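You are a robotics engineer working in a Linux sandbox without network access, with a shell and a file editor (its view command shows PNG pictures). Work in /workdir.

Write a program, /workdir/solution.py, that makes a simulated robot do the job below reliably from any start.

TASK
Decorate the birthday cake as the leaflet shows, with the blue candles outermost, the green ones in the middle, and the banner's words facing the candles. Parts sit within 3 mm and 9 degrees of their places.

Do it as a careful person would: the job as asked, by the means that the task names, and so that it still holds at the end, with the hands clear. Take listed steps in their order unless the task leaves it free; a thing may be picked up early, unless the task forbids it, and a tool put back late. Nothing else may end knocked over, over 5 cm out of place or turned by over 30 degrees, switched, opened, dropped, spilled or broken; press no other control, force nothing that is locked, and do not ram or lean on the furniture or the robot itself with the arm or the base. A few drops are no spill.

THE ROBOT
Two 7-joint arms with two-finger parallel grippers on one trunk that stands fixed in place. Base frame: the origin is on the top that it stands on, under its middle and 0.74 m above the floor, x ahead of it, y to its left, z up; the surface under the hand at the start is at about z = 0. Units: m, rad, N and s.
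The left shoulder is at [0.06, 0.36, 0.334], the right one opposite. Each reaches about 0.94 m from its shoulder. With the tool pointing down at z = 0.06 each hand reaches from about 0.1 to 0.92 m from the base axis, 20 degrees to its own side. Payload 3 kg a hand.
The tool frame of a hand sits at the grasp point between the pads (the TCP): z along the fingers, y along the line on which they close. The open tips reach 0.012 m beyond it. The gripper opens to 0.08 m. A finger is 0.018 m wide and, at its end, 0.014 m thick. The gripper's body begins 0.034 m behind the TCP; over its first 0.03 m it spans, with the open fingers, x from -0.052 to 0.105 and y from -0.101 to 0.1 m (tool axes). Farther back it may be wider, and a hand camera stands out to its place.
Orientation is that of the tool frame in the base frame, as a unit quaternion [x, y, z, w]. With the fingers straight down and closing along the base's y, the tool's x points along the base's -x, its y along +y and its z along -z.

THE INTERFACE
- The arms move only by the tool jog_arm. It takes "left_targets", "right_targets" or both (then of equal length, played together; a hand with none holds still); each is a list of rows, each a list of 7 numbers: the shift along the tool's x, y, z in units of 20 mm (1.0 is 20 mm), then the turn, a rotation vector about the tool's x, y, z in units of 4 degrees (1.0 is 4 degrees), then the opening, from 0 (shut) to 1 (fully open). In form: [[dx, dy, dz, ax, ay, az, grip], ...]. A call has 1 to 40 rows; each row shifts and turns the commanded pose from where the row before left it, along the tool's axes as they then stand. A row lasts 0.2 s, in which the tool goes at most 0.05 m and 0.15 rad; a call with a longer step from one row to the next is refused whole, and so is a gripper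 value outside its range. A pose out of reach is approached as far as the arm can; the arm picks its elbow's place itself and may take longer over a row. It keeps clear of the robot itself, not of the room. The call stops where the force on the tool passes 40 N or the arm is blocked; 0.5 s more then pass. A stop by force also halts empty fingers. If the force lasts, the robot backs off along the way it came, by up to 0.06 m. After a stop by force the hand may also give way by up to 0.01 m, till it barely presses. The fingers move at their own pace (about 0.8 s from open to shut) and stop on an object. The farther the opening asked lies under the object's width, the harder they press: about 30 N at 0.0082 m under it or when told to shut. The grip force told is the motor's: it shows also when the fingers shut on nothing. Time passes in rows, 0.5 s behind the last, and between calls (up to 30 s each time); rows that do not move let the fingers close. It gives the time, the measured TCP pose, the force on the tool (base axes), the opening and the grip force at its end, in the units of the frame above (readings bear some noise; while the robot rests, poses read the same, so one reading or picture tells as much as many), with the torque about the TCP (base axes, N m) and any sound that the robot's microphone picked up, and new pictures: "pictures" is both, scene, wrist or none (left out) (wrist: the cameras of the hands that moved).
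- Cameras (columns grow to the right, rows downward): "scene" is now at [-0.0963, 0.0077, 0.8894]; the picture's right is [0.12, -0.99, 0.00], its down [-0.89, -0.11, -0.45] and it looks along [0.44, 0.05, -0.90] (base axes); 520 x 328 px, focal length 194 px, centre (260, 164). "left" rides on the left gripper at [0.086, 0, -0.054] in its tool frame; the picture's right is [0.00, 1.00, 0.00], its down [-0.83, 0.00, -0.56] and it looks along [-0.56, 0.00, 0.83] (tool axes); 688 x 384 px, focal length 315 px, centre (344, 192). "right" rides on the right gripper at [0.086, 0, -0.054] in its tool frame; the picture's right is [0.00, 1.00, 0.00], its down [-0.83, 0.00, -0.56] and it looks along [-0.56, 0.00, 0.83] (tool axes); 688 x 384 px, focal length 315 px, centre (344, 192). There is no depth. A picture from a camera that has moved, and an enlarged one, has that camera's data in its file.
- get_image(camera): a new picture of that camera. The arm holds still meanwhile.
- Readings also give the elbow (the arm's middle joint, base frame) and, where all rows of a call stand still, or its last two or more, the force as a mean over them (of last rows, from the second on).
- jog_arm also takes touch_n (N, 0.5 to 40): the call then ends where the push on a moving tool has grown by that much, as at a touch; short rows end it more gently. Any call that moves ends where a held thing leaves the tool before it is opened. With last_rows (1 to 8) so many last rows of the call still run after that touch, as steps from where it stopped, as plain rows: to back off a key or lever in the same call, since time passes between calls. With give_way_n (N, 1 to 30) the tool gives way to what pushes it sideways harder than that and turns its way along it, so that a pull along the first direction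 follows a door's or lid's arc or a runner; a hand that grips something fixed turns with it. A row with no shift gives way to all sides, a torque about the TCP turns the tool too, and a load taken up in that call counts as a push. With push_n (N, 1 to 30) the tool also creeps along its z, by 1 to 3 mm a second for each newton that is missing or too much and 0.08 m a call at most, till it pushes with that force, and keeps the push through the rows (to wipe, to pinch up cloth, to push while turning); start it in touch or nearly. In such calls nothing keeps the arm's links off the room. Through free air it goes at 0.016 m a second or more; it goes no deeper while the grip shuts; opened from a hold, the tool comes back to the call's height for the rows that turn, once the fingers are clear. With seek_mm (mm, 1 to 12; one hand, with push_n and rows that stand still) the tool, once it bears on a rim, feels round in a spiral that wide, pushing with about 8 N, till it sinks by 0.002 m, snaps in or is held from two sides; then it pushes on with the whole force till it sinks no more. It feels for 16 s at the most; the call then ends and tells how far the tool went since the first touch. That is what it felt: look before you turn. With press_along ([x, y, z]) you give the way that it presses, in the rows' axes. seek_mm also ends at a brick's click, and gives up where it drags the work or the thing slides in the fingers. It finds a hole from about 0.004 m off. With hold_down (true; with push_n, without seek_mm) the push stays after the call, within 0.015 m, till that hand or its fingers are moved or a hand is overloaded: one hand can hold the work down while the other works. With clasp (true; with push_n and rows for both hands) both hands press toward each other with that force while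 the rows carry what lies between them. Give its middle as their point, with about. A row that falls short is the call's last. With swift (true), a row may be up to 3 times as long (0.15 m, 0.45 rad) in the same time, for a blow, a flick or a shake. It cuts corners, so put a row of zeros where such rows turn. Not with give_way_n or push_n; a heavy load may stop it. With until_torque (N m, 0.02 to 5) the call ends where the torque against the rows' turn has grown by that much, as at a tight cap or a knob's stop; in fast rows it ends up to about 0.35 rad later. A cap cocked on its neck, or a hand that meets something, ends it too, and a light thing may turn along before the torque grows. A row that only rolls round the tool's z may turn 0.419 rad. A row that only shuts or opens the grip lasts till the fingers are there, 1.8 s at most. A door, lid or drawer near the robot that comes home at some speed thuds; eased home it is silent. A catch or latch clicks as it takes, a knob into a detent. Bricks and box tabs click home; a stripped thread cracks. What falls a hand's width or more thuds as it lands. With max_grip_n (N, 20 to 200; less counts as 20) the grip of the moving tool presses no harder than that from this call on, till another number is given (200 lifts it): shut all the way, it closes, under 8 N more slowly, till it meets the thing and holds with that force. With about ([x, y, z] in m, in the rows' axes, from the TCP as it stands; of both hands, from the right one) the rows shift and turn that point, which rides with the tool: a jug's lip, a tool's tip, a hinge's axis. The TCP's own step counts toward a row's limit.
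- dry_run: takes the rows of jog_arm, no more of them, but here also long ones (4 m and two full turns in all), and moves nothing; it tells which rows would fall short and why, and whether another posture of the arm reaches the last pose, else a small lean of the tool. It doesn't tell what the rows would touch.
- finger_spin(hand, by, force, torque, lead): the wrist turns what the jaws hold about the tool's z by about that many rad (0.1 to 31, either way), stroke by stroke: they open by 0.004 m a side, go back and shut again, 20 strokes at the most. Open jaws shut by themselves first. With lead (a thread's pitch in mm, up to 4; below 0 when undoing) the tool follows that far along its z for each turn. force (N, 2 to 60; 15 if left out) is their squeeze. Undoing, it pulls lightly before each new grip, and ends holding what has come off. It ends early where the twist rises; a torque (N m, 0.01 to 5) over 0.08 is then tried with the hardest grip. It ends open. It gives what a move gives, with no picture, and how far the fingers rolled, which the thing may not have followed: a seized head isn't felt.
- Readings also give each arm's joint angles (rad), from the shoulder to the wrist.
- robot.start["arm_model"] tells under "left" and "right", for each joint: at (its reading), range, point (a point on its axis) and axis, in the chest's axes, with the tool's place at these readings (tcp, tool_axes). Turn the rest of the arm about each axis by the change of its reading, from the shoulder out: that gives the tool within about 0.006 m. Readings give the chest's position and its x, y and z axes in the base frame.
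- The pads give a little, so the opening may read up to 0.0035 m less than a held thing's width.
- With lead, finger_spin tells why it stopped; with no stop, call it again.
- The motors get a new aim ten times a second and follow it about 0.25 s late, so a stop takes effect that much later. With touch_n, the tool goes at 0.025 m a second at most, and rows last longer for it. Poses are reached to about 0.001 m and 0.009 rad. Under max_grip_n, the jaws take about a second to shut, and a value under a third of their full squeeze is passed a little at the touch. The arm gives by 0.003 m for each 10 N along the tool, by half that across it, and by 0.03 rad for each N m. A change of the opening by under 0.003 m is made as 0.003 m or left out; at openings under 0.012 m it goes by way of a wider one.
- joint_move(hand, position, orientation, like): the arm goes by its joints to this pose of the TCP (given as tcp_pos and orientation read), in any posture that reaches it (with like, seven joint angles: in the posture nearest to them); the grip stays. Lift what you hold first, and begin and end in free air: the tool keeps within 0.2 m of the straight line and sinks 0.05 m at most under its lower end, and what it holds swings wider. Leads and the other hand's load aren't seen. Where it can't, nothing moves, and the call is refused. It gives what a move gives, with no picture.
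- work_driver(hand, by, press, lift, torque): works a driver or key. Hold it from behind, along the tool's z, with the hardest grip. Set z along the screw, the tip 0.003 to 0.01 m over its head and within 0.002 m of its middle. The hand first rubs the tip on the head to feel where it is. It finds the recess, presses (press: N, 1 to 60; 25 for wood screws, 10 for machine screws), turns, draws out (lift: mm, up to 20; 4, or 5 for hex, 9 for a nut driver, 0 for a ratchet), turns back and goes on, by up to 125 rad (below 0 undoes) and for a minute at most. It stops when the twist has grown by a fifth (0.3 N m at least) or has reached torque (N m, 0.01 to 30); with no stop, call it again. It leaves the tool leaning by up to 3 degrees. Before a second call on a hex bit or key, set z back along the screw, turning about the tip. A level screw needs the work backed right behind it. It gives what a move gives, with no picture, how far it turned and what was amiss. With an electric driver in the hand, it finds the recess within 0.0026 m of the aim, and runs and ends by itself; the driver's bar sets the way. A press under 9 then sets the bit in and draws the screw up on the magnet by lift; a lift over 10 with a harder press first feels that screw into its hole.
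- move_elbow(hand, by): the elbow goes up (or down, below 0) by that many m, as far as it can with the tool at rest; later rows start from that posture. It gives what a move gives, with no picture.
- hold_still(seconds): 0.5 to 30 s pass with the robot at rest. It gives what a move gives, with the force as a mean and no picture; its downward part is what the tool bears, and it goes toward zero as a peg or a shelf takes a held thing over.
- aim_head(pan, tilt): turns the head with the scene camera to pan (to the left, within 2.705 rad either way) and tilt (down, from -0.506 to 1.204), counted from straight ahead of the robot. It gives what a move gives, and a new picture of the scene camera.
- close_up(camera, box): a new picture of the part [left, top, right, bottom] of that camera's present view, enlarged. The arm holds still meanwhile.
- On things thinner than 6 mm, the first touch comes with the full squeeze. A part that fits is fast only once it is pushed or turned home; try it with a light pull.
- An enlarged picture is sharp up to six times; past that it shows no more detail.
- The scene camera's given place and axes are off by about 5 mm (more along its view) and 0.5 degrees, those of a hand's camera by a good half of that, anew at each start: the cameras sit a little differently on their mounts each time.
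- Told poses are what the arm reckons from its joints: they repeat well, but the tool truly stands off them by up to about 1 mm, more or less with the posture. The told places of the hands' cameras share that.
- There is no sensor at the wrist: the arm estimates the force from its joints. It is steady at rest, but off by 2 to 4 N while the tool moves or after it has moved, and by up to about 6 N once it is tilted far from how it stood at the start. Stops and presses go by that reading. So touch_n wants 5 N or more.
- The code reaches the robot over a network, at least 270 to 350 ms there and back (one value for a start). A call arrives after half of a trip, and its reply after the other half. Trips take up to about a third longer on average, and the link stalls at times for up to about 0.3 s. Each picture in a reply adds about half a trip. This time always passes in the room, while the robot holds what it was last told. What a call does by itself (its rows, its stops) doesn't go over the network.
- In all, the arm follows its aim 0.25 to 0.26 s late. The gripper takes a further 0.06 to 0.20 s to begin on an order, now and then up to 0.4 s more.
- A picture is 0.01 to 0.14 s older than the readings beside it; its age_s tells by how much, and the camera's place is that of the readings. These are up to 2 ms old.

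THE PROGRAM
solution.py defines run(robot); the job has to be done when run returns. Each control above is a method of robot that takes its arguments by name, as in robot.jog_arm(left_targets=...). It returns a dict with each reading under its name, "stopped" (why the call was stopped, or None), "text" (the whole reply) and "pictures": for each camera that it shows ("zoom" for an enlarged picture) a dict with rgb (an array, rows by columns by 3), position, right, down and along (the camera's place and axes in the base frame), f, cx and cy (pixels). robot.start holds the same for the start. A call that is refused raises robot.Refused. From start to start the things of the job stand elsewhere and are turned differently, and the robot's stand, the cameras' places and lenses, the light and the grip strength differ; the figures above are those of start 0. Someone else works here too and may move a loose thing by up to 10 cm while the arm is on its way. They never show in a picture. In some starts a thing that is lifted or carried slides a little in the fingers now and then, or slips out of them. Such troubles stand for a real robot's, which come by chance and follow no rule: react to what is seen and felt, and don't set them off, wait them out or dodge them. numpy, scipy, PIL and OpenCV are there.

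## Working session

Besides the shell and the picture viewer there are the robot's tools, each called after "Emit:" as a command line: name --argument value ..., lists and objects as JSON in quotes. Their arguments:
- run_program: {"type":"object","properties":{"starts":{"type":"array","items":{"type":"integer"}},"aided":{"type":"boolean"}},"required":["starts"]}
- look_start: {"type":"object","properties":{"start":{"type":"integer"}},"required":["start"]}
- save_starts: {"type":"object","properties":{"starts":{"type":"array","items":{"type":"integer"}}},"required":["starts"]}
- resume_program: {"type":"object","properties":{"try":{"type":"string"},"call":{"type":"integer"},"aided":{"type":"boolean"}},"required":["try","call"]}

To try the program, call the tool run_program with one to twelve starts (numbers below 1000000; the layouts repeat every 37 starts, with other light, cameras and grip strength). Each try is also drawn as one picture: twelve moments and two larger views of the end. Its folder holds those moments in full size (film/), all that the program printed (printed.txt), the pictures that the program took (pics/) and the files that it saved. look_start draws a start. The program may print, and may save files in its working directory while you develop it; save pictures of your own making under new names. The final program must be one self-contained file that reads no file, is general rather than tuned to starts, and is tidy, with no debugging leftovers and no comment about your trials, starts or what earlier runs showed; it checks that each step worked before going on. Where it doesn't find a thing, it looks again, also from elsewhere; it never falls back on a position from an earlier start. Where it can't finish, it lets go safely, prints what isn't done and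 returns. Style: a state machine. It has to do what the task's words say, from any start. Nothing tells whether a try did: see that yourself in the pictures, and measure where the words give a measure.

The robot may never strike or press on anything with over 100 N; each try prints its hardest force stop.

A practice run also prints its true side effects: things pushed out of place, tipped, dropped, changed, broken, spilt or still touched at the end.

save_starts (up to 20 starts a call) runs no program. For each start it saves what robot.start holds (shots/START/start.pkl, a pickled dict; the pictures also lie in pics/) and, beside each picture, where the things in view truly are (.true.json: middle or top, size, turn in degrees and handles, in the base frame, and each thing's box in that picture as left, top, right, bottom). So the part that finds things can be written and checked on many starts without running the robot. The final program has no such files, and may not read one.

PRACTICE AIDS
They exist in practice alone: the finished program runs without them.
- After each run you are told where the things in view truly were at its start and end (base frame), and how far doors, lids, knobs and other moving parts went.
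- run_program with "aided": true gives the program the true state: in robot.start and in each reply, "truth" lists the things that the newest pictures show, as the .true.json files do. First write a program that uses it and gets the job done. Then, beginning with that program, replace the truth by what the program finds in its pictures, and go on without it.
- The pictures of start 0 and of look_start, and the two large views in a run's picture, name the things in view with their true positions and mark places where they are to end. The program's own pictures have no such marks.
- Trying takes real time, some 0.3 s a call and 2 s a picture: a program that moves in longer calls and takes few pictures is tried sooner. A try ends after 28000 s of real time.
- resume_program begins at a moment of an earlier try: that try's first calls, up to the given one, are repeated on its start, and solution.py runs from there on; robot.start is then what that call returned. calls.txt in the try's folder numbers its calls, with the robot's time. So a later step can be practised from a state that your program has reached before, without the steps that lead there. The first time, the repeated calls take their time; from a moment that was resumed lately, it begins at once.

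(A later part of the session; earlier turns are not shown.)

```bash
cd /workdir; cat src/i_crew.py src/h_plan.py
```

```text
# ---------------------------------------------------------------- the two arms at the table

GRIP_FORCE = 20
TOUCH_FORCE = 5
BUMP_FORCE = 9
BASE_ROOMS = [(*shoulder[:2], 0.101, 0.15) for shoulder in SHOULDER.values()]  # that the robot keeps its hands out of


@dataclass
class Load:
    """A part in a hand."""
    hand: str
    part: Part
    hold: Hold


class Crew(Body):
    """Moves the arms among the things on the table, and takes pictures with what is known to stand in the way."""

    def __init__(self, robot, table, rng):
        super().__init__(robot)
        self.table, self.rng = table, rng
        self.load = None

    def holds_part(self, hand):
        return self.load is not None and self.load.hand == hand

    def carried(self):
        """The held part, at its present pose."""
        self.load.part.pose = self.tool[self.load.hand] @ self.load.hold.tool.inverse()
        return self.load.part

    def note_grasp(self, pose):
        """Takes a measured pose of the held part as its place in the fingers."""
        self.load.hold = Hold(pose.inverse() @ self.tool[self.load.hand], self.load.hold.width, 0.0)
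        self.carried()

    def check_load(self):
        if self.load and self.opening[self.load.hand] < max(self.load.hold.width - 5 * MM, MM):
            part, self.load = self.carried(), None
            raise Lost(part, "has slipped out of the fingers")

    def jog(self, hand, *targets, **options):
        stopped = super().jog(hand, *targets, **options)
        self.check_load()
        return stopped

    def joint_move(self, hand, q, splits=3):
        try:
            return super().joint_move(hand, q, splits)
        finally:
            self.check_load()

    def load_balls(self, hand):
        if not self.holds_part(hand):
            return NO_BALLS
        return moved_balls(self.load.hold.tool.inverse(), self.load.part.shape.balls)

    def fixed_space(self, without=()):
        space = self.table.space([*without, self.load.part] if self.load else without)
        return replace(space, drums=space.drums + BASE_ROOMS, refused=self.refused[-3:])

    def space_beside(self, hand, stations=None, space=None):
        """The free space with this hand's arm in it, where it is or at the stations."""
        space = space or self.fixed_space()
        for q in [self.q[hand]] if stations is None else stations:
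            space = space.with_arm(hand, q, self.opening[hand], self.load_balls(hand))
        return space

    def try_travel(self, hand, goal):
        """Goes to the posture if there is a way past the other arm as it stands. Returns its success."""
        spaces = self.fixed_space(), self.space_beside(OTHER[hand], space=open_space())
        route = find_route(spaces, hand, self.q[hand], goal, self.opening[hand], self.load_balls(hand), self.rng)
        return route and all(self.joint_move(hand, piece) for q in route for piece in pieces(hand, self.q[hand], q))

    def travel(self, hand, stations):
        """Goes to the first of the postures; the other arm first makes way for all of them."""
        other = OTHER[hand]
        for attempt in range(4):
            if attempt:
                self.make_way(other, [self.q[hand], *stations])
            if attempt == 3:
                self.make_way(hand)
            space = self.space_beside(other, space=open_space())
            gap = space.gaps(hand, stations, self.opening[hand], self.load_balls(hand))[:2].min()
            if gap > (0.0 if attempt else 0.03) and self.try_travel(hand, stations[0]):
                return
        raise Trouble(f"the {hand} arm finds no way")

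    def make_way(self, hand, stations=None):
        """Takes the arm up and out to its own side, clear of the other arm at the stations."""
        count, side = 300, SIDE[hand]
        spots = self.rng.uniform((0.15, 0.2, 0.4), (0.55, 0.7, 0.65), (count, 3))
        tools = Pose(spots * (1, side, 1), rotation(self.rng.normal(size=(count, 3)) * (0.3, 0.3, 0.8)) @ TOOL_DOWN)
        space = self.space_beside(OTHER[hand], stations)
        cost = 4 * norm(spots - (0.4, 0.55, 0.5))
        search = partial(postures, space, hand, [tools], self.opening[hand], cost, self.q[hand], most=3)
        return any(self.try_travel(hand, posture.q[0]) for posture in search(least=0.035) or search(least=0.015))

    def steer(self, hand, *targets, **options):
        """Like jog, but allows for how far the tool stands off its commanded pose."""
        offset = self.tool[hand].inverse() @ self.aim[hand]
        return self.jog(hand, *(target @ offset for target in targets), **options)

    def arm_screens(self, hand, q):
        return [Thing(hand_shape(round(self.opening[hand], 3)), tool_pose(hand, q)),
                Balls(with_radius(arm_balls(hand, q), ARM_BALLS[:, 4]))]

    def shoot(self, hand, points=None, margin=0.008):
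        """A picture, or a close-up of the points."""
        view = self.picture(hand) if points is None else self.close_up(hand, points, margin)
        if self.load:
            self.carried()
        fingers = Thing(hand_shape(round(self.opening[hand], 3), 6), self.tool[hand])
        view.in_way = [fingers, *self.arm_screens(OTHER[hand], self.q[OTHER[hand]])]
        view.screens = self.table.screens()
        view.doubt = 0.3 * MM + 0.004 * (view.pose.p[2] if points is None else norm(np.mean(points, 0) - view.pose.p))
        return view

    def eyes_round(self, target, distances, elevations, count=900):
        """Random places for a camera round the target."""
        rise, distance = self.rng.uniform(*elevations, count)[:, None] * DEG, self.rng.uniform(*distances, count)
        directions = np.cos(rise) * heading(self.rng.uniform(-np.pi, np.pi, count)) + np.sin(rise) * UP
        return target + distance[:, None] * directions

    def lookouts(self, hand, space, points, eyes, screens, cost=0.0, most=4):
        """Postures from which the hand's camera has the points in sight."""
        tools = view_poses(points.mean(0), eyes, self.rng)
        local = (tools @ CAMERA_MOUNT).to_local(points)
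        framed = (np.abs(local[..., :2] / local[..., 2:] + (0, 0.13)) < (0.95, 0.42)).all(-1)
        hidden = 1 - np.mean(framed.T & [in_sight(screens, eyes, point, 1.5 * MM) for point in points], axis=0)
        cost = np.where(hidden < 0.5, cost + 6 * hidden, np.inf)
        sides = (np.arctan2(*(eyes - points.mean(0))[:, :2].T) / (40 * DEG) + 5).astype(int)
        return postures(space, hand, [tools], self.opening[hand], cost, self.q[hand], sides, 0.025, most)

    def look_at(self, points, eyes, cost=0.0, without=()):
        """Brings whichever free hand does it best to one of the eyes, and returns that hand."""
        space, screens = self.fixed_space(), self.table.screens(without)
        found = [(posture, hand) for hand in HANDS if not self.holds_part(hand)
                 for posture in self.lookouts(hand, space, points, eyes, screens, cost, 2)]
        for posture, hand in sorted(found, key=lambda pair: pair[0].cost):
            try:
                self.travel(hand, posture.q)
            except Trouble as trouble:
                print(trouble)
                continue
            if not in_sight(self.arm_screens(OTHER[hand], self.q[OTHER[hand]]), points, self.camera(hand).p, 0.02).all():
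                self.make_way(OTHER[hand])
            return hand
        raise Trouble("no camera gets a view")


class Gauge:
    """Views of a seat from the working hand's camera and from the free hand's, which is moved about for it."""

    def __init__(self, crew, seat, reach):
        self.crew, self.seat, self.reach, self.observer = crew, seat, reach, OTHER[reach.hand]
        self.marks, self.found = crew.table.marks(seat), []
        self.latest = {}  # the last view of each camera, from which the next one takes its offset

    @property
    def mouths(self):
        return mouths_of(self.marks)

    def move_observer(self, tool, part, others):
        """To where the seat shows beside the working hand at this tool pose, from another side than the others."""
        crew, reach, mouths, is_hole = self.crew, self.reach, self.mouths, not self.seat.on
        points = np.concatenate([mouths + rise * UP for rise in (0.002, 0.008, 0.018 if is_hole else -0.006)])
        screens = crew.table.screens([part, *self.marks]) + crew.arm_screens(reach.hand, reach.q[2])[1:]
        screens.append(Thing(hand_shape(round(crew.opening[reach.hand], 3)), tool))
        eyes = crew.eyes_round(mouths.mean(0), (0.15, 0.42), (17, 58) if is_hole else (8, 45), 2000)
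        sights = mouths.mean(0) - eyes
        cost = 5 * np.max([dot(unit(sights), unit(mouths.mean(0) - other)) ** 2 for other in others], axis=0)
        cost += 4 * norm(sights) + 2 * (unit(sights)[:, 2] + (0.5 if is_hole else 0.35)) ** 2
        cost += 8 * ~in_sight(screens, eyes, points[0], 2.5 * MM)
        space = crew.space_beside(reach.hand, reach.q[1:])
        self.latest.pop(self.observer, None)
        for attempt in range(2):
            if attempt:
                crew.make_way(self.observer, reach.q[1:])
            for posture in crew.lookouts(self.observer, space, points, eyes, screens, cost, 4):
                if crew.try_travel(self.observer, posture.q[0]):
                    return
        raise Trouble(f"the {self.observer} camera gets no view of the seat")

    def view(self, hand, points):
        view, earlier = self.crew.shoot(hand, points), self.latest.get(hand)
        if earlier and earlier.offset.any():
            view.shift(earlier.offset, 0.4 * MM)
        self.latest[hand] = view
        return view

    def register(self, views):
        """Finds the seat's marks, and shifts the views till they agree on them. Tells which show which mark."""
        shown = []
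        for mark in self.marks:
            shift, tilt = (0.3 * MM, 0.4 * DEG) if mark in self.found else (2.5 * MM, 1.5 * DEG)
            turns = [tilt * mark.pose.x, tilt * mark.pose.y] if self.seat.on else []
            freedom = Freedom(mouths_of([mark])[0], [shift * EX, shift * EY, 0.4 * shift * UP], turns)
            clear = [view.without(mark, self.crew.table.base_of(self.seat)) for view in views]
            fit = fit_pose(mark.shape, mark.pose, freedom, clear, self.crew.rng, 2500)
            shown.append(fit.borne_out(20 if self.seat.on else 8))
            if shown[-1].any():
                mark.pose = fit.pose
                self.found.append(mark)
            for view, pixels in compress(zip(views, fit.shifts), shown[-1]):
                view.shift(-view.pose.R[:, :2] @ pixels / view.scale_at(mark.middle), 0.08 * MM)
        for view in views:
            if not view.offset.any():
                view.doubt = 2 * MM
        return np.array(shown)

    def spread(self, views, shown):
        """The sine of the widest angle between views that show a mark, for the mark that is worst off."""
        sights = unit(np.array([view.pose.p for view in views]) - self.mouths.mean(0))
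        sines = norm(np.cross(sights[:, None], sights))
        return min(sines[np.ix_(good, good)].max(initial=0) for good in shown)


# ---------------------------------------------------------------- choosing holds

STANDOFF = 0.05  # behind a hold, along the tool
RISE = 0.05  # of the entry over the standoff
LIFT = 0.08
HOVER = 5 * MM  # of a part over its seat
PASS_COST = 3.0
AWKWARD = 8.0  # a cost of seating a part that calls for a finer search


@dataclass
class Reach:
    """A way for a hand to come to a part or its seat, with the postures at entry, standoff, hold and lift."""
    hand: str
    hold: Hold
    tool: Pose
    q: np.ndarray
    cost: float


def stations_of(tool):
    standoff = tool.shifted(-STANDOFF * tool.z)
    return [standoff.shifted(RISE * UP), standoff, tool, tool.shifted(LIFT * UP)]


def reaches(space, hand, poses, holds, costs, near, most):
    """The best reach for each of the holds on a part that may count as being at any of the poses."""
    found = []
    for opening in {hold.opening for hold in holds}:
        which, spin = grid([i for i, hold in enumerate(holds) if hold.opening == opening], np.arange(len(poses.p)))
        tools = poses[spin] @ join([hold.tool for hold in holds])[which]
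        cost = np.broadcast_to(costs, (len(poses.p), len(holds)))[spin, which]
        found += [Reach(hand, holds[which[p.index]], tools[p.index], p.q, p.cost)
                  for p in postures(space, hand, stations_of(tools), opening, cost, near, which, most=most)]
    return sorted(found, key=lambda reach: reach.cost)


def pinches(space, hand, part, near, rng, count=700):
    """Reaches that nip a lying part from above, whichever way it lies: good enough to drag it."""
    points, centre = part.pose.to_world(part.shape.balls[:, :3]), part.pose.at(*part.shape.centroid)
    found = []
    for width in (0.024, 0.036, 0.05, 0.07):
        opening = Hold(Pose(), width, 0.0).opening
        yaw, lean, roll, along, across = rng.uniform(-1, 1, (5, count)) * [[np.pi], [0.9], [0.12], [0.006], [0.5]]
        axes = turn(UP, yaw) @ turn(EY, lean) @ turn(EX, roll) @ TOOL_DOWN
        across *= width - 0.02
        tools = Pose(centre, axes) @ Pose(np.stack([along, across, np.full(count, -PAD_MIDDLE)], -1))
        lowest = tools.to_world(hand_points(opening))[..., 2].min(-1)
        tools = tools.shifted((points[:, 2].min() + 2 * MM - lowest)[:, None] * UP)
        local, core = tools.to_local(points), tools.to_local(centre[None])[:, 0]
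        play = np.min([hand_distance(local + back * UP, opening).min(-1) for back in (0, 0.012, 0.025)], axis=0)
        fits = (play > 2.5 * MM) & (np.abs(core[:, 0]) < 6 * MM) & (core[:, 2] < 11 * MM)
        cost = 2 * np.abs(tools.y @ part.pose.z) + lean ** 2 + 40 * np.abs(across) + 100 * np.abs(core[:, 0])
        stations = [*stations_of(tools)[:3], stations_of(tools)[1]]
        for p in postures(space, hand, stations, opening, np.where(fits, cost, np.inf), near, most=1):
            found.append(Reach(hand, Hold(part.pose.inverse() @ tools[p.index], width, 0.0, False),
                               tools[p.index], p.q, p.cost))
    return found


def cramping(space, spots):
    """How much stands in the way of a hand that comes down on the spots."""
    rings = np.concatenate([radius * heading(circle(12)) + rise * UP
                            for radius, rise in ((0.025, 0.015), (0.045, 0.025), (0.07, 0.045), (0.11, 0.05))])
    return 12 * (space.distance(spots[:, None] + rings) < 0.012).mean(-1)


def rake_stroke(table, space, hand, load, part, rng, count=4000):
    """Postures and tool poses with which a held stick sweeps a part into the open, or None."""
    centre = part.pose.at(*part.shape.centroid)
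    bearing, slope, spin = rng.uniform(-np.pi, np.pi, (3, count))
    lean, lead, push = rng.uniform((0, 0.012, 0.035), (1.1, 0.04, 0.08), (count, 3)).T[..., None]
    way, axis = heading(bearing), np.cos(lean) * UP + np.sin(lean) * heading(slope)
    spot = np.array([*centre[:2], part.corners[:, 2].min()])
    tips = spot - lead * way + 0.01 * UP - 0.005 * axis / np.cos(lean)
    start = Pose(tips, swing(UP, axis) @ turn(UP, spin)) @ load.hold.tool
    stroke = [start.shifted(share * (lead + push) * way) for share in (0, 0.25, 0.5, 0.75, 1)]
    path = [start.shifted(LIFT * UP), *stroke, stroke[-1].shifted(0.035 * UP)]
    cost = sum(cramping(space, spot + share * push * way) for share in (0.4, 1))
    cost += np.abs(dot(axis, way)) - lean[:, 0] + 30 * lead[:, 0]
    stick = moved_balls(load.hold.tool.inverse(), load.part.shape.balls)[::2, :3]
    for tools, touched in zip(path, [[]] * 2 + [[part]] * 5):
        live = np.nonzero(np.isfinite(cost))[0]
        gaps = table.space([load.part, *touched]).distance(tools[live].to_world(stick)).min(-1, initial=1)
        cost[live[gaps < 1.5 * MM]] = np.inf
    for posture in postures(space, hand, path, load.hold.opening, cost, least=3 * MM, most=1):
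        return posture.q, [tools[posture.index] for tools in stroke]
    return None


def seating_cost(kind, hold):
    """Upright holds are better, and so are those from which the hand's camera sees past the part to its seat."""
    view = View(hold.tool @ CAMERA_MOUNT, FOCAL_LENGTH, PICTURE_SIZE / 2)
    points = np.concatenate([kind.tips, kind.tips - 0.012 * UP])
    fingers = Thing(hand_shape(round(hold.width, 3), 6), hold.tool)
    seen = view.contains(view.project(points), 15) & ~fingers.hides(points, view.pose.p, MM)
    steep = np.clip((32 * DEG - angle_between(view.pose.p, UP)) / (10 * DEG), 0, 1)
    return hold.cost + 0.3 * angle_between(hold.tool.z, -UP) ** 2 + max(steep, 2 - 2 * seen.mean())


def seat_reaches(table, space, hand, seat, holds, finely):
    """The best reach for each of the holds. A fine search tries more turns, and letting go a little higher."""
    kind, marks = seat.kind, table.marks(seat)
    spins, shares = grid(circle(kind.turns * (3 if finely and kind.is_round else 1)), (0, 0.1, 0.2) if finely else (0,))
    poses = table.seat_pose(seat, marks) @ Pose(R=turn(UP, spins))
    hovering = poses.shifted((seat.sink + HOVER) * UP)[:, None] @ join([hold.tool for hold in holds])
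    eyes = (hovering @ CAMERA_MOUNT).p.reshape(-1, 3)
    screens = table.screens(marks + table.spare_parts(kind, seat.colour))
    seen = np.mean([in_sight(screens, eyes, mouth + 3 * MM * UP, 2 * MM) for mouth in mouths_of(marks)], axis=0)
    whims = 0.25 * seat.failures * (1 + np.cos(spins + table.rng.uniform(-np.pi, np.pi)))
    costs = [seating_cost(kind, hold) for hold in holds] + 1.5 * (1 - seen).reshape(-1, len(holds))
    poses = poses.shifted((kind.drop + shares[:, None] * seat.sink) * UP)
    return reaches(space, hand, poses, holds, costs + (whims + 7 * shares)[:, None], None, len(holds))


def can_pass(kind, first, second):
    """A rough test whether two hands find room on the part with these holds."""
    others = kind.spins @ second.tool
    apart = norm(others.at(0, 0, PAD_MIDDLE) - first.tool.at(0, 0, PAD_MIDDLE)) > 0.02
    return (apart & (angle_between(others.z, first.tool.z) > 85 * DEG)).any()


def onward_costs(table, space, seat):
    """For each hand and hold, what it costs to seat the part from there, with up to two passes."""
    kind, holds = seat.kind, seat.kind.holds
    costs = {hand: np.full(len(holds), np.inf) for hand in HANDS}
    for finely in (False, True):
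        for hand in HANDS:
            for reach in seat_reaches(table, space, hand, seat, holds, finely):
                costs[hand][holds.index(reach.hold)] = reach.cost
        if np.min(list(costs.values())) < AWKWARD:
            break
    passes = np.array([[PASS_COST + a.cost if can_pass(kind, a, b) else np.inf for b in holds] for a in holds])
    for _ in range(2):
        costs = {hand: np.minimum(costs[hand], (passes + costs[OTHER[hand]]).min(1)) for hand in HANDS}
    return costs


def pass_stations(tool):
    return [tool.shifted(-back * tool.z) for back in (0.075, 0.03, 0)]


def pass_plans(space, giver, held, part, onward, rng, count=5000):
    """Yields ways to pass the part on: the giver's reach and the taker's, the best first."""
    taker, kind = OTHER[giver], part.kind
    which, spin = grid(np.nonzero(np.isfinite(onward))[0], np.arange(kind.turns))
    if not len(which):
        return
    takes = held.tool.inverse() @ kind.spins[spin] @ join([hold.tool for hold in kind.holds])[which]
    gaps = np.zeros(len(which))
    for opening in {hold.opening for hold in kind.holds}:
        alike = np.array([kind.holds[i].opening == opening for i in which])
        if alike.any():
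            gaps[alike] = hand_gaps(takes[alike], opening, held.opening)
    pair_costs = np.where(gaps > 1.5 * MM, onward[which] + 1.5 * np.maximum(1 - gaps / 0.005, 0), np.inf)
    pair_costs += np.maximum(angle_between(takes.z, -UP) - 60 * DEG, 0)
    if np.isinf(pair_costs.min()):
        return
    chances = np.exp(pair_costs.min() - pair_costs)
    pair = rng.choice(len(which), count, p=chances / chances.sum())
    across = unit(-SIDE[giver] * EY + 0.35 * rng.normal(size=(count, 3)))
    axes = turn(across, rng.uniform(-np.pi, np.pi, count)) @ swing(unit(UP - takes.z[pair]), across)
    gives = Pose(rng.uniform((0.25, -0.2, 0.18), (0.55, 0.2, 0.4), (count, 3)), axes)
    tools = gives @ takes[pair]
    sights = [unit(gives.p - pose.at(*CAMERA_MOUNT.p)) for pose in (gives, tools)]
    costs = pair_costs[pair] + least_strain(taker, tools) + 3 * gives.p[:, 2] + dot(*sights) ** 2
    costs[space.distance(gives.p) < 0.06] = np.inf
    backs = gives.shifted(-STANDOFF * gives.z)
    for give in postures(space, giver, [gives, backs], held.opening, costs, least=0.02, most=40):
        hold, tool = kind.holds[which[pair[give.index]]], tools[[give.index]]
        stations = pass_stations(tool)
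        if sweep_clearance(space, stations, hold.opening)[0] < 0.02:
            continue
        shared = space.with_arm(giver, give.q[0], held.opening)
        for take in postures(shared, taker, stations, hold.opening):
            yield (Reach(giver, held, gives[give.index], give.q, give.cost),
                   Reach(taker, hold, tool[0], take.q, onward[which[pair[give.index]]]))


def hand_gaps(tools, opening, other_opening):
    """Between a hand that comes to the tool poses and another hand at the origin."""
    gaps = np.zeros(len(tools.p))
    facing = tools.z[:, 2] < 0.1
    tools = tools[facing]
    gaps[facing] = np.min([np.minimum(hand_distance(at.to_world(hand_points(opening)), other_opening).min(-1),
                                      hand_distance(at.to_local(hand_points(other_opening)), opening).min(-1))
                           for at in (tools, tools.shifted(-0.015 * tools.z))], axis=0)
    return gaps
```

```bash
cd /workdir; cat src/f_kit.py; cat src/g_table.py
```

```text
# ---------------------------------------------------------------- the kit

# Parts have their origin at the lower end and their z along the axis. Sizes are in millimetres.
SPIKE = lathe((0.4, 0), (2, 3.6), (2, 22.5))
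ROSE_SHAPE = Shape(SPIKE, lathe((11.4, 22), (13.4, 28), (13.6, 34), (9.5, 39), (5, 41.5), slack=0.8))
HOLDER_SHAPE = Shape(SPIKE, lathe((8, 22), (10.6, 24.4), (10.6, 25), slack=0.5), lathe((7, 24.5), (7, 37)))
POST_SHAPE = Shape(lathe((1.5, 0), (3, 3), (3, 147), (1.5, 150)), lathe((6, 112), (6, 117)))
CANDLE_SHAPE = Shape(lathe((3, 0), (4, 1.5), (4, 66), (1.5, 69), slack=0.1), lathe((0.4, 68), (0.4, 74), sides=6))


def star_ray(angle):
    rim = [(radius * np.sin(angle + by), 21 + radius * np.cos(angle + by))
           for radius, by in ((0, 0), (7.6, -36 * DEG), (17, 0), (7.6, 36 * DEG))]
    return Solid([(x, y, z) for x, z in rim for y in (-3, 3)])


STAR_SHAPE = Shape(lathe((6, 0), (6, 10)), *map(star_ray, circle(5)))
BANNER_SHAPE = Shape(block((-50, -1.5, 0), (50, 1.5, 28)), block((-55, -1.5, 13), (55, 1.5, 25)),
                     *(lathe((7, 13), (7, 25), at=(x, 0)) for x in (-60, 60)))

PAD_MIDDLE = 3.25 * MM
FINGER_PLAY = 5 * MM  # between an opened finger and the part
LEANS = DEG * np.array([0, 22, -22, 45, -45, 66, -66, 90, -90, 114, -114, 135, -135, 158, -158, 180])
STEEP_LEANS = np.concatenate([LEANS[:9], DEG * np.array([11, -11, 33, -33])])


@dataclass(eq=False)
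class Hold:
    """A way to hold a part: the tool's pose in the part's frame."""
    tool: Pose
    width: float
    cost: float
    firm: bool = True  # otherwise it is only good for dragging the part

    @property
    def opening(self):
        return round(max(self.width + 2 * FINGER_PLAY, 0.016), 4)

    def suits(self, shape):
        """Whether the hand clears the part, shut and on its way in."""
        points = self.tool.to_local(np.concatenate([shape.corners, shape.edges[0][::3]]))
        return (hand_distance(points, self.width + 2 * MM).min() > 0.3 * MM
                and all(hand_distance(points + back * UP, self.opening).min() > MM for back in (0, 0.015, 0.03)))


def holds_on(width, height, leans=LEANS, depths=(0,), cost=0.0, clear=0, x=0, closing=np.eye(3)):
    """Holds whose pads centre on the height, or with clear (+1, -1) stay just above or below it."""
    holds = []
    for lean, depth in zip(*grid(leans, depths)):
        axes = closing @ turn(EY, lean) @ TOOL_DOWN
        extent = 6 + 4.25 * (abs(np.sin(lean)) + abs(np.cos(lean))) - clear * depth * np.cos(lean)
        point = MM * np.array([x, 0, height + clear * extent])
        holds.append(Hold(Pose(point - (PAD_MIDDLE + depth * MM) * axes[:, 2], axes), width * MM, cost + 0.15 * depth))
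    return holds


@dataclass(eq=False)
class Kind:
    name: str
    shape: Shape
    colour: str
    turns: int  # in so many turns about its axis it looks the same
    mouth: float  # the height on the part at which it begins to enter its seat
    sink: float  # how far it goes in from there
    drop: float  # how far above its place it is let go
    rests: dict  # the tilts at which it can lie about, in degrees, each with how odd that would be
    offered: list  # holds, some of which may not fit

    @property
    def is_round(self):
        return self.turns > 2

    @property
    def tips(self):
        """The points of the part that enter its seat first."""
        return MM * np.array([(x, 0, 0) for x in ((-60, 60) if self is BANNER else (0,))]) + self.mouth * UP

    def oddness(self, pose):
        """How unlikely it is that the part lies so tilted."""
        tilt = angle_between(pose.z, UP) / DEG
        return min(odd + ((tilt - abs(rest)) / 6) ** 2 for rest, odd in self.rests.items())

    @cached_property
    def holds(self):
        return [hold for hold in self.offered if hold.suits(self.shape)]

    @cached_property
    def spins(self):
        return Pose(R=turn(UP, circle(self.turns)))


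LEVEL, FLAT = {90: 0}, {90: 0, -90: 0}
HALF_TURN = turn(UP, np.pi)
SPIKE_HOLDS = holds_on(4, 20.5, LEANS[5:], clear=-1)
CARD_HOLDS = [hold for side in (np.eye(3), HALF_TURN) for x in (0, -14, 14, -28, 28)
              for hold in holds_on(3, 22.5, DEG * np.array([0, 22, -22, 33, -33, 45, -45]), cost=abs(x) / 25, x=x,
                                   closing=side)]
SLEEVE_HOLDS = [hold for side in (np.eye(3), HALF_TURN) for x in (-60, 60)
                for hold in holds_on(14, 19, LEANS[3:9], cost=1.5, x=x, closing=side)]

ROSE = Kind("rose", ROSE_SHAPE, "red", 24, 0, 22 * MM, 3 * MM, {68: 0, 143: 0, 179: 0, 105: 12},
            holds_on(28, 35, LEANS[:9]) + SPIKE_HOLDS)
HOLDER = Kind("candle holder", HOLDER_SHAPE, "white", 24, 0, 22 * MM, 2.5 * MM, {68: 0, 110: 0, 179: 5, 8: 12, 40: 12, 143: 12},
              holds_on(14, 25, STEEP_LEANS, (0, 3), clear=1) + holds_on(14, 25, [0], cost=1, clear=1, x=-4) + SPIKE_HOLDS)
POST = Kind("post", POST_SHAPE, "yellow", 24, 0, 40 * MM, 3 * MM, LEVEL,
            holds_on(6, 134, LEANS[:9], (0, 5)) + holds_on(6, 80, LEANS[3:13], (0, 5), cost=0.3))
CANDLE = Kind("candle", CANDLE_SHAPE, "", 24, 0, 10 * MM, 2 * MM, LEVEL,
              holds_on(8, 55, LEANS[:9], (0, 6.3)) + holds_on(8, 22, LEANS[3:], (0, 6.3), cost=0.5))
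STAR = Kind("star", STAR_SHAPE, "yellow", 2, 0, 10 * MM, 1.5 * MM, FLAT,
            holds_on(6, 24, LEANS[:9]) + holds_on(12, 12, LEANS[5:], cost=1, clear=-1))
BANNER = Kind("banner", BANNER_SHAPE, "teal", 1, 13 * MM, 33 * MM, 2 * MM, FLAT,
              CARD_HOLDS + SLEEVE_HOLDS)
STICKS = POST, CANDLE  # that can serve as a rake

# The cake, with x along the banner and y from the candles toward it.
CAKE_TOP = 87 * MM
CAKE_SHAPE = Shape(lathe((125, 0), (125, 12), sides=36), lathe((101, 12), (101, 83), sides=36))
DRUM_RADIUS = 0.125  # of the board under it
BEADS = with_radius(0.096 * heading(circle(72)) + 0.0885 * UP, 0.0062)
ROSE_SPOTS = ((0, -14), (-34, 8), (34, 8))
POST_SPOTS = ((-60, 48), (60, 48))
CANDLE_SPOTS = {(-68.6, -18.4): "blue", (-50.2, -50.2): "yellow", (-18.4, -68.6): "green",
                (18.4, -68.6): "green", (50.2, -50.2): "yellow", (68.6, -18.4): "blue"}
RING_PATTERN = Pattern("pink", 0.096 * heading(circle(48)) + 0.09 * UP,
                       np.resize([0.086, 0.076], 48)[:, None] * heading(circle(48)) + 0.09 * UP)


def hole(kind, spot=(0, 0)):
    radius = {POST: 3.4, CANDLE: 4.4}.get(kind, 2.6)
    return lathe((radius, -1), (radius, -0.95), at=spot, slack=0.15, sides=16)


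# The stand that holds the posts, stars, banner and candles, with the places of these.
STAND_TOP, STAND_SINK = 25 * MM, 19 * MM
STAND_SHAPE = Shape(block((-95, -90, 0), (95, 90, 24), slack=0.5), step=4 * MM)
STOCK = ([(POST, (x, 68, 6)) for x in (-75.5, 75.5)] + [(STAR, (x, 70, 29)) for x in (-28, 28)]
         + [(BANNER, (0, 26, 24))] + [(CANDLE, (x, y, 6)) for x in (-60, 0, 60) for y in (-20, -65)])
PEGS = with_radius(MM * np.array([(x, y, z) for x, y in ((-28, 70), (28, 70), (-60, 26), (60, 26))
                                  for z in (30, 38, 46)]), 0.004)
BOARD_SHAPE = Shape(block((-95, -85, 0), (95, 85, 30), slack=0.5), step=4 * MM)
RACK_SHAPE = Shape(block((-108, -108, 0), (108, 108, 110)))
BOARD_PATTERN = border_pattern("wood", *polygon_border(
    [(-95, -90, 20), (95, -90, 20), (95, 90, 20), (-95, 90, 20), (-95, -90, 20)], 9), (24, 6, 14))
BANNER_PATTERN = Pattern("teal", MM * np.stack(grid(np.arange(-60, 61, 10), [23, 26, 29], [38, 50]), -1),
                         MM * np.stack(grid(np.arange(-60, 61, 10), [-23, -26, -29], [38, 50]), -1))

# A leaflet stands like a tent; x runs from its foot toward its ridge.
LEAFLET_SHAPE = Shape(Solid([(x, y, z) for x, z in ((-96, 0), (96, 265), (200, 0)) for y in (-210, 210)]))
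LEAFLET_PATTERN = border_pattern("light", *polygon_border(
    [(30, 210, 174), (-96, 210, 0), (-96, -210, 0), (30, -210, 174)], 15), (4, 9, 4, 16))
ARM_BASE_SHAPE = Shape(lathe((80, 0), (80, 60), (62, 150)), block((-160, -98, 0), (25, 98, 25)),
                       block((-160, -80, 0), (0, 80, 140)))


# ---------------------------------------------------------------- what is known of the table

MAST = (-0.1, 0.0, 0.11, 1.0)
ARM_BASES = [Thing(ARM_BASE_SHAPE, Pose(shoulder * (1, 1, 0))) for shoulder in SHOULDER.values()]


@dataclass(eq=False)
class Part(Thing):
    kind: Kind
    colour: str
    base: Thing = None  # the stand or the cake that it stands in
    views: list = field(default_factory=list)  # of it, as it lies loose
    failures: int = 0
    is_stuck: bool = None  # whether it lies where no fingers get at it


@dataclass(eq=False)
class Seat:
    """A place on the cake, in a hole or on other seats' parts, or else a hole in the stand."""
    kind: Kind
    spot: tuple
    colour: str
    on: tuple = ()
    in_stand: bool = False
    part: Part = None
    failures: int = 0

    @property
    def sink(self):
        return STAND_SINK if self.in_stand else self.kind.sink

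    def __str__(self):
        return f"the {self.colour} {self.kind.name} " + ("in the stand" if self.in_stand else f"at {self.spot} mm")


def leaflet_seats():
    roses = [Seat(ROSE, spot, ROSE.colour) for spot in ROSE_SPOTS]
    posts = [Seat(POST, spot, POST.colour) for spot in POST_SPOTS]
    banner = Seat(BANNER, (0, POST_SPOTS[0][1]), BANNER.colour, tuple(posts))
    stars = [Seat(STAR, post.spot, STAR.colour, (post,)) for post in posts]
    holders = [Seat(HOLDER, spot, HOLDER.colour) for spot in CANDLE_SPOTS]
    candles = [Seat(CANDLE, holder.spot, CANDLE_SPOTS[holder.spot], (holder,)) for holder in holders]
    return [*roses, *posts, banner, *stars, *holders, *candles]


def places(xs, ys, step, yaws=(0.0,)):
    return np.stack(grid(np.arange(*xs, step), np.arange(*ys, step), np.asarray(yaws)), -1)


def flat_freedom(thing, shift, spin):
    return Freedom(thing.pose.p, [shift * EX, shift * EY, 0.5 * MM * UP], [spin * UP])


def part_freedom(kind, pose, shift, rise, tilt, spin=None, pivot=None):
    """Shifts over the table and upward, tilts of the axis and, unless the part is round, turns about it."""
    turns = [tilt * pose.x, tilt * pose.y] + ([] if kind.is_round else [(spin or tilt) * pose.z])
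    pivot = pose.at(*kind.shape.centroid) if pivot is None else pivot
    return Freedom(pivot, [shift * EX, shift * EY, rise * UP], turns)


def mouths_of(marks):
    return np.array([mark.pose.at(0, 0, mark.shape.corners[:, 2].max(initial=0)) for mark in marks])


def colour_share(thing, colour, view):
    """How much of a thing's visible body shows the colour."""
    inside = [solid.middle + share * (solid.corners - solid.middle) for share in (0.15, 0.3, 0.45, 0.6, 0.75)
              for solid in thing.shape.solids if solid.hull.volume > 200 * MM ** 3]
    points = thing.pose.to_world(np.concatenate(inside))
    pixels = view.project(points[view.without(thing).shows(points)])
    return view.sample(view.mask("grey" if colour == "white" else colour), pixels).mean() if len(pixels) else 0.0


def wall_distance(views, outward, distances, line):
    """At which of the distances the dark table meets a light wall along the line, and how clearly."""
    lines, total, count = distances[:, None, None] * outward + line, 0, 10
    for view in views:
        seen = view.contains(view.project(lines), 4)
        wall, table = (view.sample(view.mask("light"), view.project(lines + by * outward)) for by in (0.008, -0.008))
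        total, count = total + (np.clip((wall - table) / 0.25, -1, 1) * seen).sum(1), count + seen.sum(1)
    return distances[np.argmax(total / count)], np.max(total / count)


def clusters(points, area, least_area):
    """The middles of the thickest heaps of points, each of which stands for an area."""
    while len(points):
        some = points[::len(points) // 300 + 1]
        near = norm(some[:, None] - points) < 0.014
        heap = points[near[near.sum(1).argmax()]]
        if len(heap) * area < least_area:
            return
        yield heap.mean(0)
        points = points[norm(points - heap.mean(0)) > 0.022]


class Table:
    def __init__(self, rng):
        self.rng = rng
        self.cake = self.stand = None
        self.boards, self.leaflets, self.clutter, self.parts = [], [], [], []
        self.seats = leaflet_seats()
        self.back_wall, self.right_wall = 0.69, -0.52

    @property
    def blocks(self):
        return [thing for thing in (self.stand, *self.boards, *self.clutter) if thing]

    @property
    def loose_parts(self):
        return [part for part in self.parts if not part.base]

    def space(self, without=()):
        space = Space(np.array([-0.5, self.right_wall, 0]), np.array([self.back_wall, 1.3, 1.4]), [MAST])
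        for base in ARM_BASES:
            space.drums.append((*base.pose.p[:2], 0.08, 0.14))
            space.boxes.append((base.pose, np.array([-0.16, -0.098, 0]), np.array([0.025, 0.098, 0.025])))
        if not (self.cake and self.stand and self.leaflets):
            space.boxes += [(Pose(), np.array([x, -2, 0]), np.array([1, 2, top])) for x, top in ((0.4, 0.28), (0.1, 0.2))]
            return space
        space.drums += [(*self.cake.pose.p[:2], 0.101, CAKE_TOP), (*self.cake.pose.p[:2], 0.111, 0.023),
                        (*self.cake.pose.p[:2], DRUM_RADIUS + MM, 0.013)]
        space.boxes += [(thing.pose, thing.shape.corners.min(0), thing.shape.corners.max(0)) for thing in self.blocks]
        for leaflet in self.leaflets:
            slope = leaflet.pose @ Pose(-0.096 * EX, turn(EY, 36 * DEG))
            space.boxes.append((slope, np.array([-0.008, -0.217, -0.006]), np.array([0.25, 0.217, 0.335])))
        space.balls = np.concatenate([moved_balls(self.cake.pose, BEADS), moved_balls(self.stand.pose, PEGS)] + [
            moved_balls(part.pose, part.shape.balls) for part in self.parts if part not in without])
        return space

    def screens(self, without=()):
        things = [self.cake, *self.blocks, *self.leaflets, *ARM_BASES, *self.parts]
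        beads = [Balls(moved_balls(self.cake.pose, BEADS))] if self.cake else []
        return [thing for thing in things if thing and thing not in without] + beads

    def ground(self, points):
        """The height of what a part would lie on."""
        height = np.where(norm(points[..., :2] - self.cake.pose.p[:2]) < 0.098, CAKE_TOP, 0.0)
        for board in (self.stand, *self.boards):
            size = board.shape.corners.max(0)
            height = np.where((np.abs(board.pose.to_local(points)[..., :2]) < size[:2]).all(-1), size[2], height)
        return height

    def is_on_cake(self, part):
        return norm(part.middle[:2] - self.cake.pose.p[:2]) < 0.1

    def on_table(self, points):
        return box_distance(points, np.array([0.03, self.right_wall, -1]), np.array([self.back_wall, 1.0, 1])) < 0

    def shift(self, thing, pose):
        """Notes a new pose of the cake or the stand; what stands in it goes along."""
        motion = pose @ thing.pose.inverse()
        for moved in [thing] + [part for part in self.parts if part.base is thing]:
            moved.pose = motion @ moved.pose

    def marks(self, seat):
        """What the seat's part goes into or onto."""
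        mouth = Pose((*MM * np.array(seat.spot), STAND_TOP if seat.in_stand else CAKE_TOP))
        return [under.part for under in seat.on] or [Thing(Shape(hole(seat.kind)), self.base_of(seat).pose @ mouth)]

    def base_of(self, seat):
        return self.stand if seat.in_stand else self.cake

    def home_of(self, part):
        """The seat in the stand that a part stands in."""
        return Seat(part.kind, tuple(self.stand.pose.inverse().at(*part.pose.p)[:2] / MM), part.colour, in_stand=True)

    def seat_pose(self, seat, marks):
        mouths = mouths_of(marks)
        axis = unit(np.mean([mark.pose.z for mark in marks], axis=0) + 0.3 * UP)
        along = mouths[1] - mouths[0] if len(marks) > 1 else self.cake.pose.x
        across = unit(np.cross(axis, along * (1, 1, 0)))
        axes = np.stack([np.cross(across, axis), across, axis], -1)
        return Pose(mouths.mean(0) - (seat.kind.mouth + seat.sink) * axis, axes)

    def spare_parts(self, kind, colour):
        seated = [seat.part for seat in self.seats]
        return [part for part in self.parts if (part.kind, part.colour) == (kind, colour) and part not in seated]

    def missing(self):
        """The kinds and colours of which fewer parts are known than the cake needs."""
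        wanted = [(seat.kind, seat.colour) for seat in self.seats if not seat.part]
        return [sort for sort in dict.fromkeys(wanted) if len(self.spare_parts(*sort)) < wanted.count(sort)]

    # ------------------------------------------------------------ the large things

    def has_moved(self, thing, view):
        """Whether the view ought to show the cake or a board well, but does not show it in its place."""
        pattern = RING_PATTERN if thing is self.cake else BOARD_PATTERN
        seen = np.all([view.without(thing).shows(thing.pose.to_world(side), 3 * MM) for side in (pattern.on, pattern.off)],
                      axis=0)
        if seen.mean() < 0.4:
            return False
        shown = Pattern(pattern.colour, pattern.on[seen], pattern.off[seen])
        here = np.array([[*thing.pose.p[:2], thing.pose.yaw]])
        return shown.matches([view], here, self.rng, spread=(0.002, 0.002, 0.01))[0][1] < 0.25

    def find_cake(self, views):
        (pose, score), = RING_PATTERN.matches(views, places((0.12, 0.65), (-0.7, 0.7), 0.007), self.rng,
                                              spread=(0.004, 0.004, 0))
        return pose.p if score > 0.4 else None

    def fit_cake(self, centre, views):
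        """Finds how the cake is turned, from its open holes and from the parts that stand in the others."""
        solids = []
        for seat in self.seats:
            if seat.part:
                pose = self.cake.pose.inverse() @ seat.part.pose
                solids += [Solid(pose.to_world(s.corners) / MM, 0.5) for s in seat.part.shape.solids]
            elif not seat.on:
                solids.append(Solid(hole(seat.kind, seat.spot).corners / MM + CAKE_TOP / MM * UP, 0.3))
        freedom = Freedom(centre, [2.5 * MM * EX, 2.5 * MM * EY], [5 * DEG * UP])
        seeds = [(Pose(centre, turn(UP, yaw)), freedom) for yaw in circle(30)]
        fit = best_fits(Shape(*solids), seeds, views, self.rng, 4)[0]
        if fit.quality < 0.5:
            return False
        if self.cake:
            self.shift(self.cake, fit.pose)
        self.cake = self.cake or Thing(CAKE_SHAPE, fit.pose)
        return True

    def find_boards(self, views):
        """Tells the wooden boards apart: the stand has the banner on it, a bare one is low, others may be high."""
        found = BOARD_PATTERN.matches(views, places((0.12, 0.65), (-0.8, 1.05), 0.016, DEG * np.arange(0, 90, 10)),
                                      self.rng, 4)
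        turned = [pose @ Pose(R=turn(UP, circle(4))) for pose, score in found if score > 0.35]
        if not turned:
            return
        poses = join(turned)
        if self.stand:
            distance, angle = poses.gap_to(self.stand.pose)
            if distance.min() < 0.13:
                self.shift(self.stand, poses[np.argmin(distance + 0.01 * angle)])
        elif (banners := BANNER_PATTERN.scores(poses, views)).max() > 0.06:
            self.stand = Thing(STAND_SHAPE, poses[banners.argmax()])
            self.parts += [Part(kind.shape, self.stand.pose @ Pose(MM * np.array(at)), kind, kind.colour, self.stand)
                           for kind, at in STOCK]
        if self.stand:
            self.refit_board(self.stand, views)
            boards = [self.other_board(poses, views) for poses in turned if norm(poses.p[0] - self.stand.pose.p) > 0.12]
            self.boards = boards + [old for old in self.boards if all(norm(old.pose.p - b.pose.p) > 0.12 for b in boards)]

    def other_board(self, poses, views):
        top = poses[0].to_world(places((-0.07, 0.071), (-0.07, 0.071), 0.005) + 0.03 * UP)
        wood = [view.sample(view.mask("wood"), view.project(top[view.shows(top)])) for view in views]
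        if np.concatenate(wood).mean() < 0.93:
            return Thing(RACK_SHAPE, poses[0])
        seeds = [(poses[i], flat_freedom(Thing(BOARD_SHAPE, poses[i]), 3 * MM, 2 * DEG)) for i in (0, 1)]
        return Thing(BOARD_SHAPE, best_fits(BOARD_SHAPE, seeds, views, self.rng)[0].pose)

    def refit_board(self, board, views):
        views = [view.without(board) for view in views]
        fit = fit_pose(board.shape, board.pose, flat_freedom(board, 3 * MM, 1.5 * DEG), views, self.rng)
        if fit.quality > 0.45 and sum(fit.seen) > 150:
            self.shift(board, Pose(fit.pose.p * (1, 1, 0), fit.pose.R))

    def find_leaflets(self, views):
        found = LEAFLET_PATTERN.matches(views, places((0.5, 0.75), (-0.5, 1.25), 0.008, DEG * np.arange(-12, 13, 3)),
                                        self.rng, 2, (0.005, 0.005, 0.02), apart=0.43)
        self.leaflets = [Thing(LEAFLET_SHAPE, pose) for pose, score in found if score > 0.25]

    def find_walls(self, views):
        back, score = wall_distance(views, EX, np.arange(0.6, 0.86, 0.002), np.arange(-0.5, 1, 0.01)[:, None] * EY)
        if score > 0.22:
            self.back_wall = back - 0.012
        right, score = wall_distance(views, -EY, np.arange(0.45, 1.1, 0.002), np.arange(0.05, 0.65, 0.01)[:, None] * EX)
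        self.right_wall = 0.012 - right if score > 0.5 else min(self.stand.pose.p[1] - 0.25, self.right_wall)

    def find_clutter(self, views):
        """Flat things of other kits, known by their brown colour."""
        self.clutter = []
        for view in views:
            pixels = np.argwhere(cv2.morphologyEx(view.mask("brown"), cv2.MORPH_OPEN, np.ones((2, 2))))[:, ::-1]
            points = view.on_level(pixels, 0.01)
            points = points[self.on_table(points) & in_sight(view.in_way + self.screens(), points, view.pose.p, 0.006)]
            cells = np.zeros((200, 400), np.uint8)
            cells[tuple((points[:, :2] / 0.005 + (0, 200)).astype(int).clip(0, (199, 399)).T)] = 1
            count, labels = cv2.connectedComponents(cv2.dilate(cells, np.ones((5, 5))))
            for label in range(1, count):
                spots = (np.argwhere(cells & (labels == label)) + (0.5, -199.5)) * 0.005
                (x, y), size, yaw = cv2.minAreaRect(np.float32(spots))
                if len(spots) > 40:
                    half = np.array(size) / 2 / MM + 6
                    self.clutter.append(Thing(Shape(block((*-half, 0), (*half, 35))), flat_pose(x, y, yaw * DEG)))

    def read_candle_colours(self, view):
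        """Shares out the colours that are still needed among the candles in the stand."""
        candles = [part for part in self.parts if part.kind is CANDLE and part.base is self.stand]
        colours = [seat.colour for seat in self.seats if seat.kind is CANDLE]
        shares = [{colour: colour_share(part, colour, view) for colour in set(colours)} for part in candles]
        best = max(permutations(colours, len(candles)), key=lambda order: sum(map(dict.get, shares, order)))
        for part, colour in zip(candles, best):
            part.colour = colour

    # ------------------------------------------------------------ loose parts

    def stray_spots(self, view, colour):
        """Where the view shows the colour on the table with no known thing to account for it."""
        step = int(view.f / FOCAL_LENGTH + 0.3)
        pixels = step * np.argwhere(view.mask(colour)[::step, ::step])[:, ::-1]
        screens = view.in_way + self.screens()
        for level in (0.0, *{board.shape.corners[:, 2].max() for board in (self.stand, *self.boards)}, CAKE_TOP):
            points = view.on_level(pixels, level + 0.005)
            points = points[(self.ground(points) == level) & self.on_table(points)]
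            points = points[in_sight(screens, points, view.pose.p, 0.004)]
            if len(points) and level < 0.1:
                area = (step / view.scale_at(points.mean(0))) ** 2
                yield from clusters(points, area, 60 * MM * MM)

    def grounded(self, shape, pose, view):
        """The pose, moved along the line of sight till the shape rests on what is under it."""
        centre = pose.at(*shape.centroid)
        height = centre[2] - pose.to_world(shape.corners)[:, 2].min() + self.ground(centre[None])[0]
        return pose.shifted(view.on_level(view.project(centre), height) - centre)

    def loose_freedom(self, kind, pose, shift, tilt):
        """A part next to an edge may lean on it, and so lie higher."""
        around = pose.at(*kind.shape.centroid) + 0.016 * heading(circle(12))
        return part_freedom(kind, pose, shift, 5 * MM if np.ptp(self.ground(around)) else 0.6 * MM, tilt)

    def fit_loose(self, kind, spot, views, rivals=()):
        """The likeliest fit out of all ways in which a part can lie at a spot that the first view showed."""
        level, fits = self.ground(spot[None])[0], list(rivals)
        for tilt in kind.rests:
            rest, seeds = turn(EX, tilt * DEG), []
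            height = level - ((kind.shape.corners - kind.shape.centroid) @ rest.T)[:, 2].min()
            centre = views[0].on_level(views[0].project(spot), height)
            for axes in turn(UP, circle(4 + int(14 * abs(np.sin(tilt * DEG))))) @ rest:
                pose = Pose(centre - axes @ kind.shape.centroid, axes)
                seeds.append((pose, self.loose_freedom(kind, pose, 0.15 * kind.shape.radius, 7 * DEG)))
            fits += best_fits(kind.shape, seeds, views, self.rng, 2)
        return max(fits, key=lambda fit: fit.evidence - kind.oddness(fit.pose))


class Search:
    """The places on the table that no picture has shown yet, when parts are thought to lie round a middle."""

    def __init__(self, table, middle):
        self.middle, self.looks = middle * (1, 1, 0), 0
        spots = places((0.04, table.back_wall), (table.right_wall, 0.85), 0.015) + 0.008 * UP
        spots[:, 2] += table.ground(spots)
        self.spots = spots[table.space(table.parts).distance(spots) > 0.004]

    def note(self, view):
        self.spots = self.spots[~view.shows(self.spots, 0.003)]

    def next_points(self):
        """Takes out the likeliest patch of places; None when no likely ones are left."""
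        weights = np.exp(-(norm(self.spots - self.middle) / 0.25) ** 2)
        if weights.sum() < 1:
            return None
        near = norm(self.spots[:, None] - self.spots) < 0.07
        patch = near[np.argmax(near @ weights)]
        points, self.spots = self.spots[patch], self.spots[~patch]
        self.looks += 1
        return points[::len(points) // 10 + 1]
```

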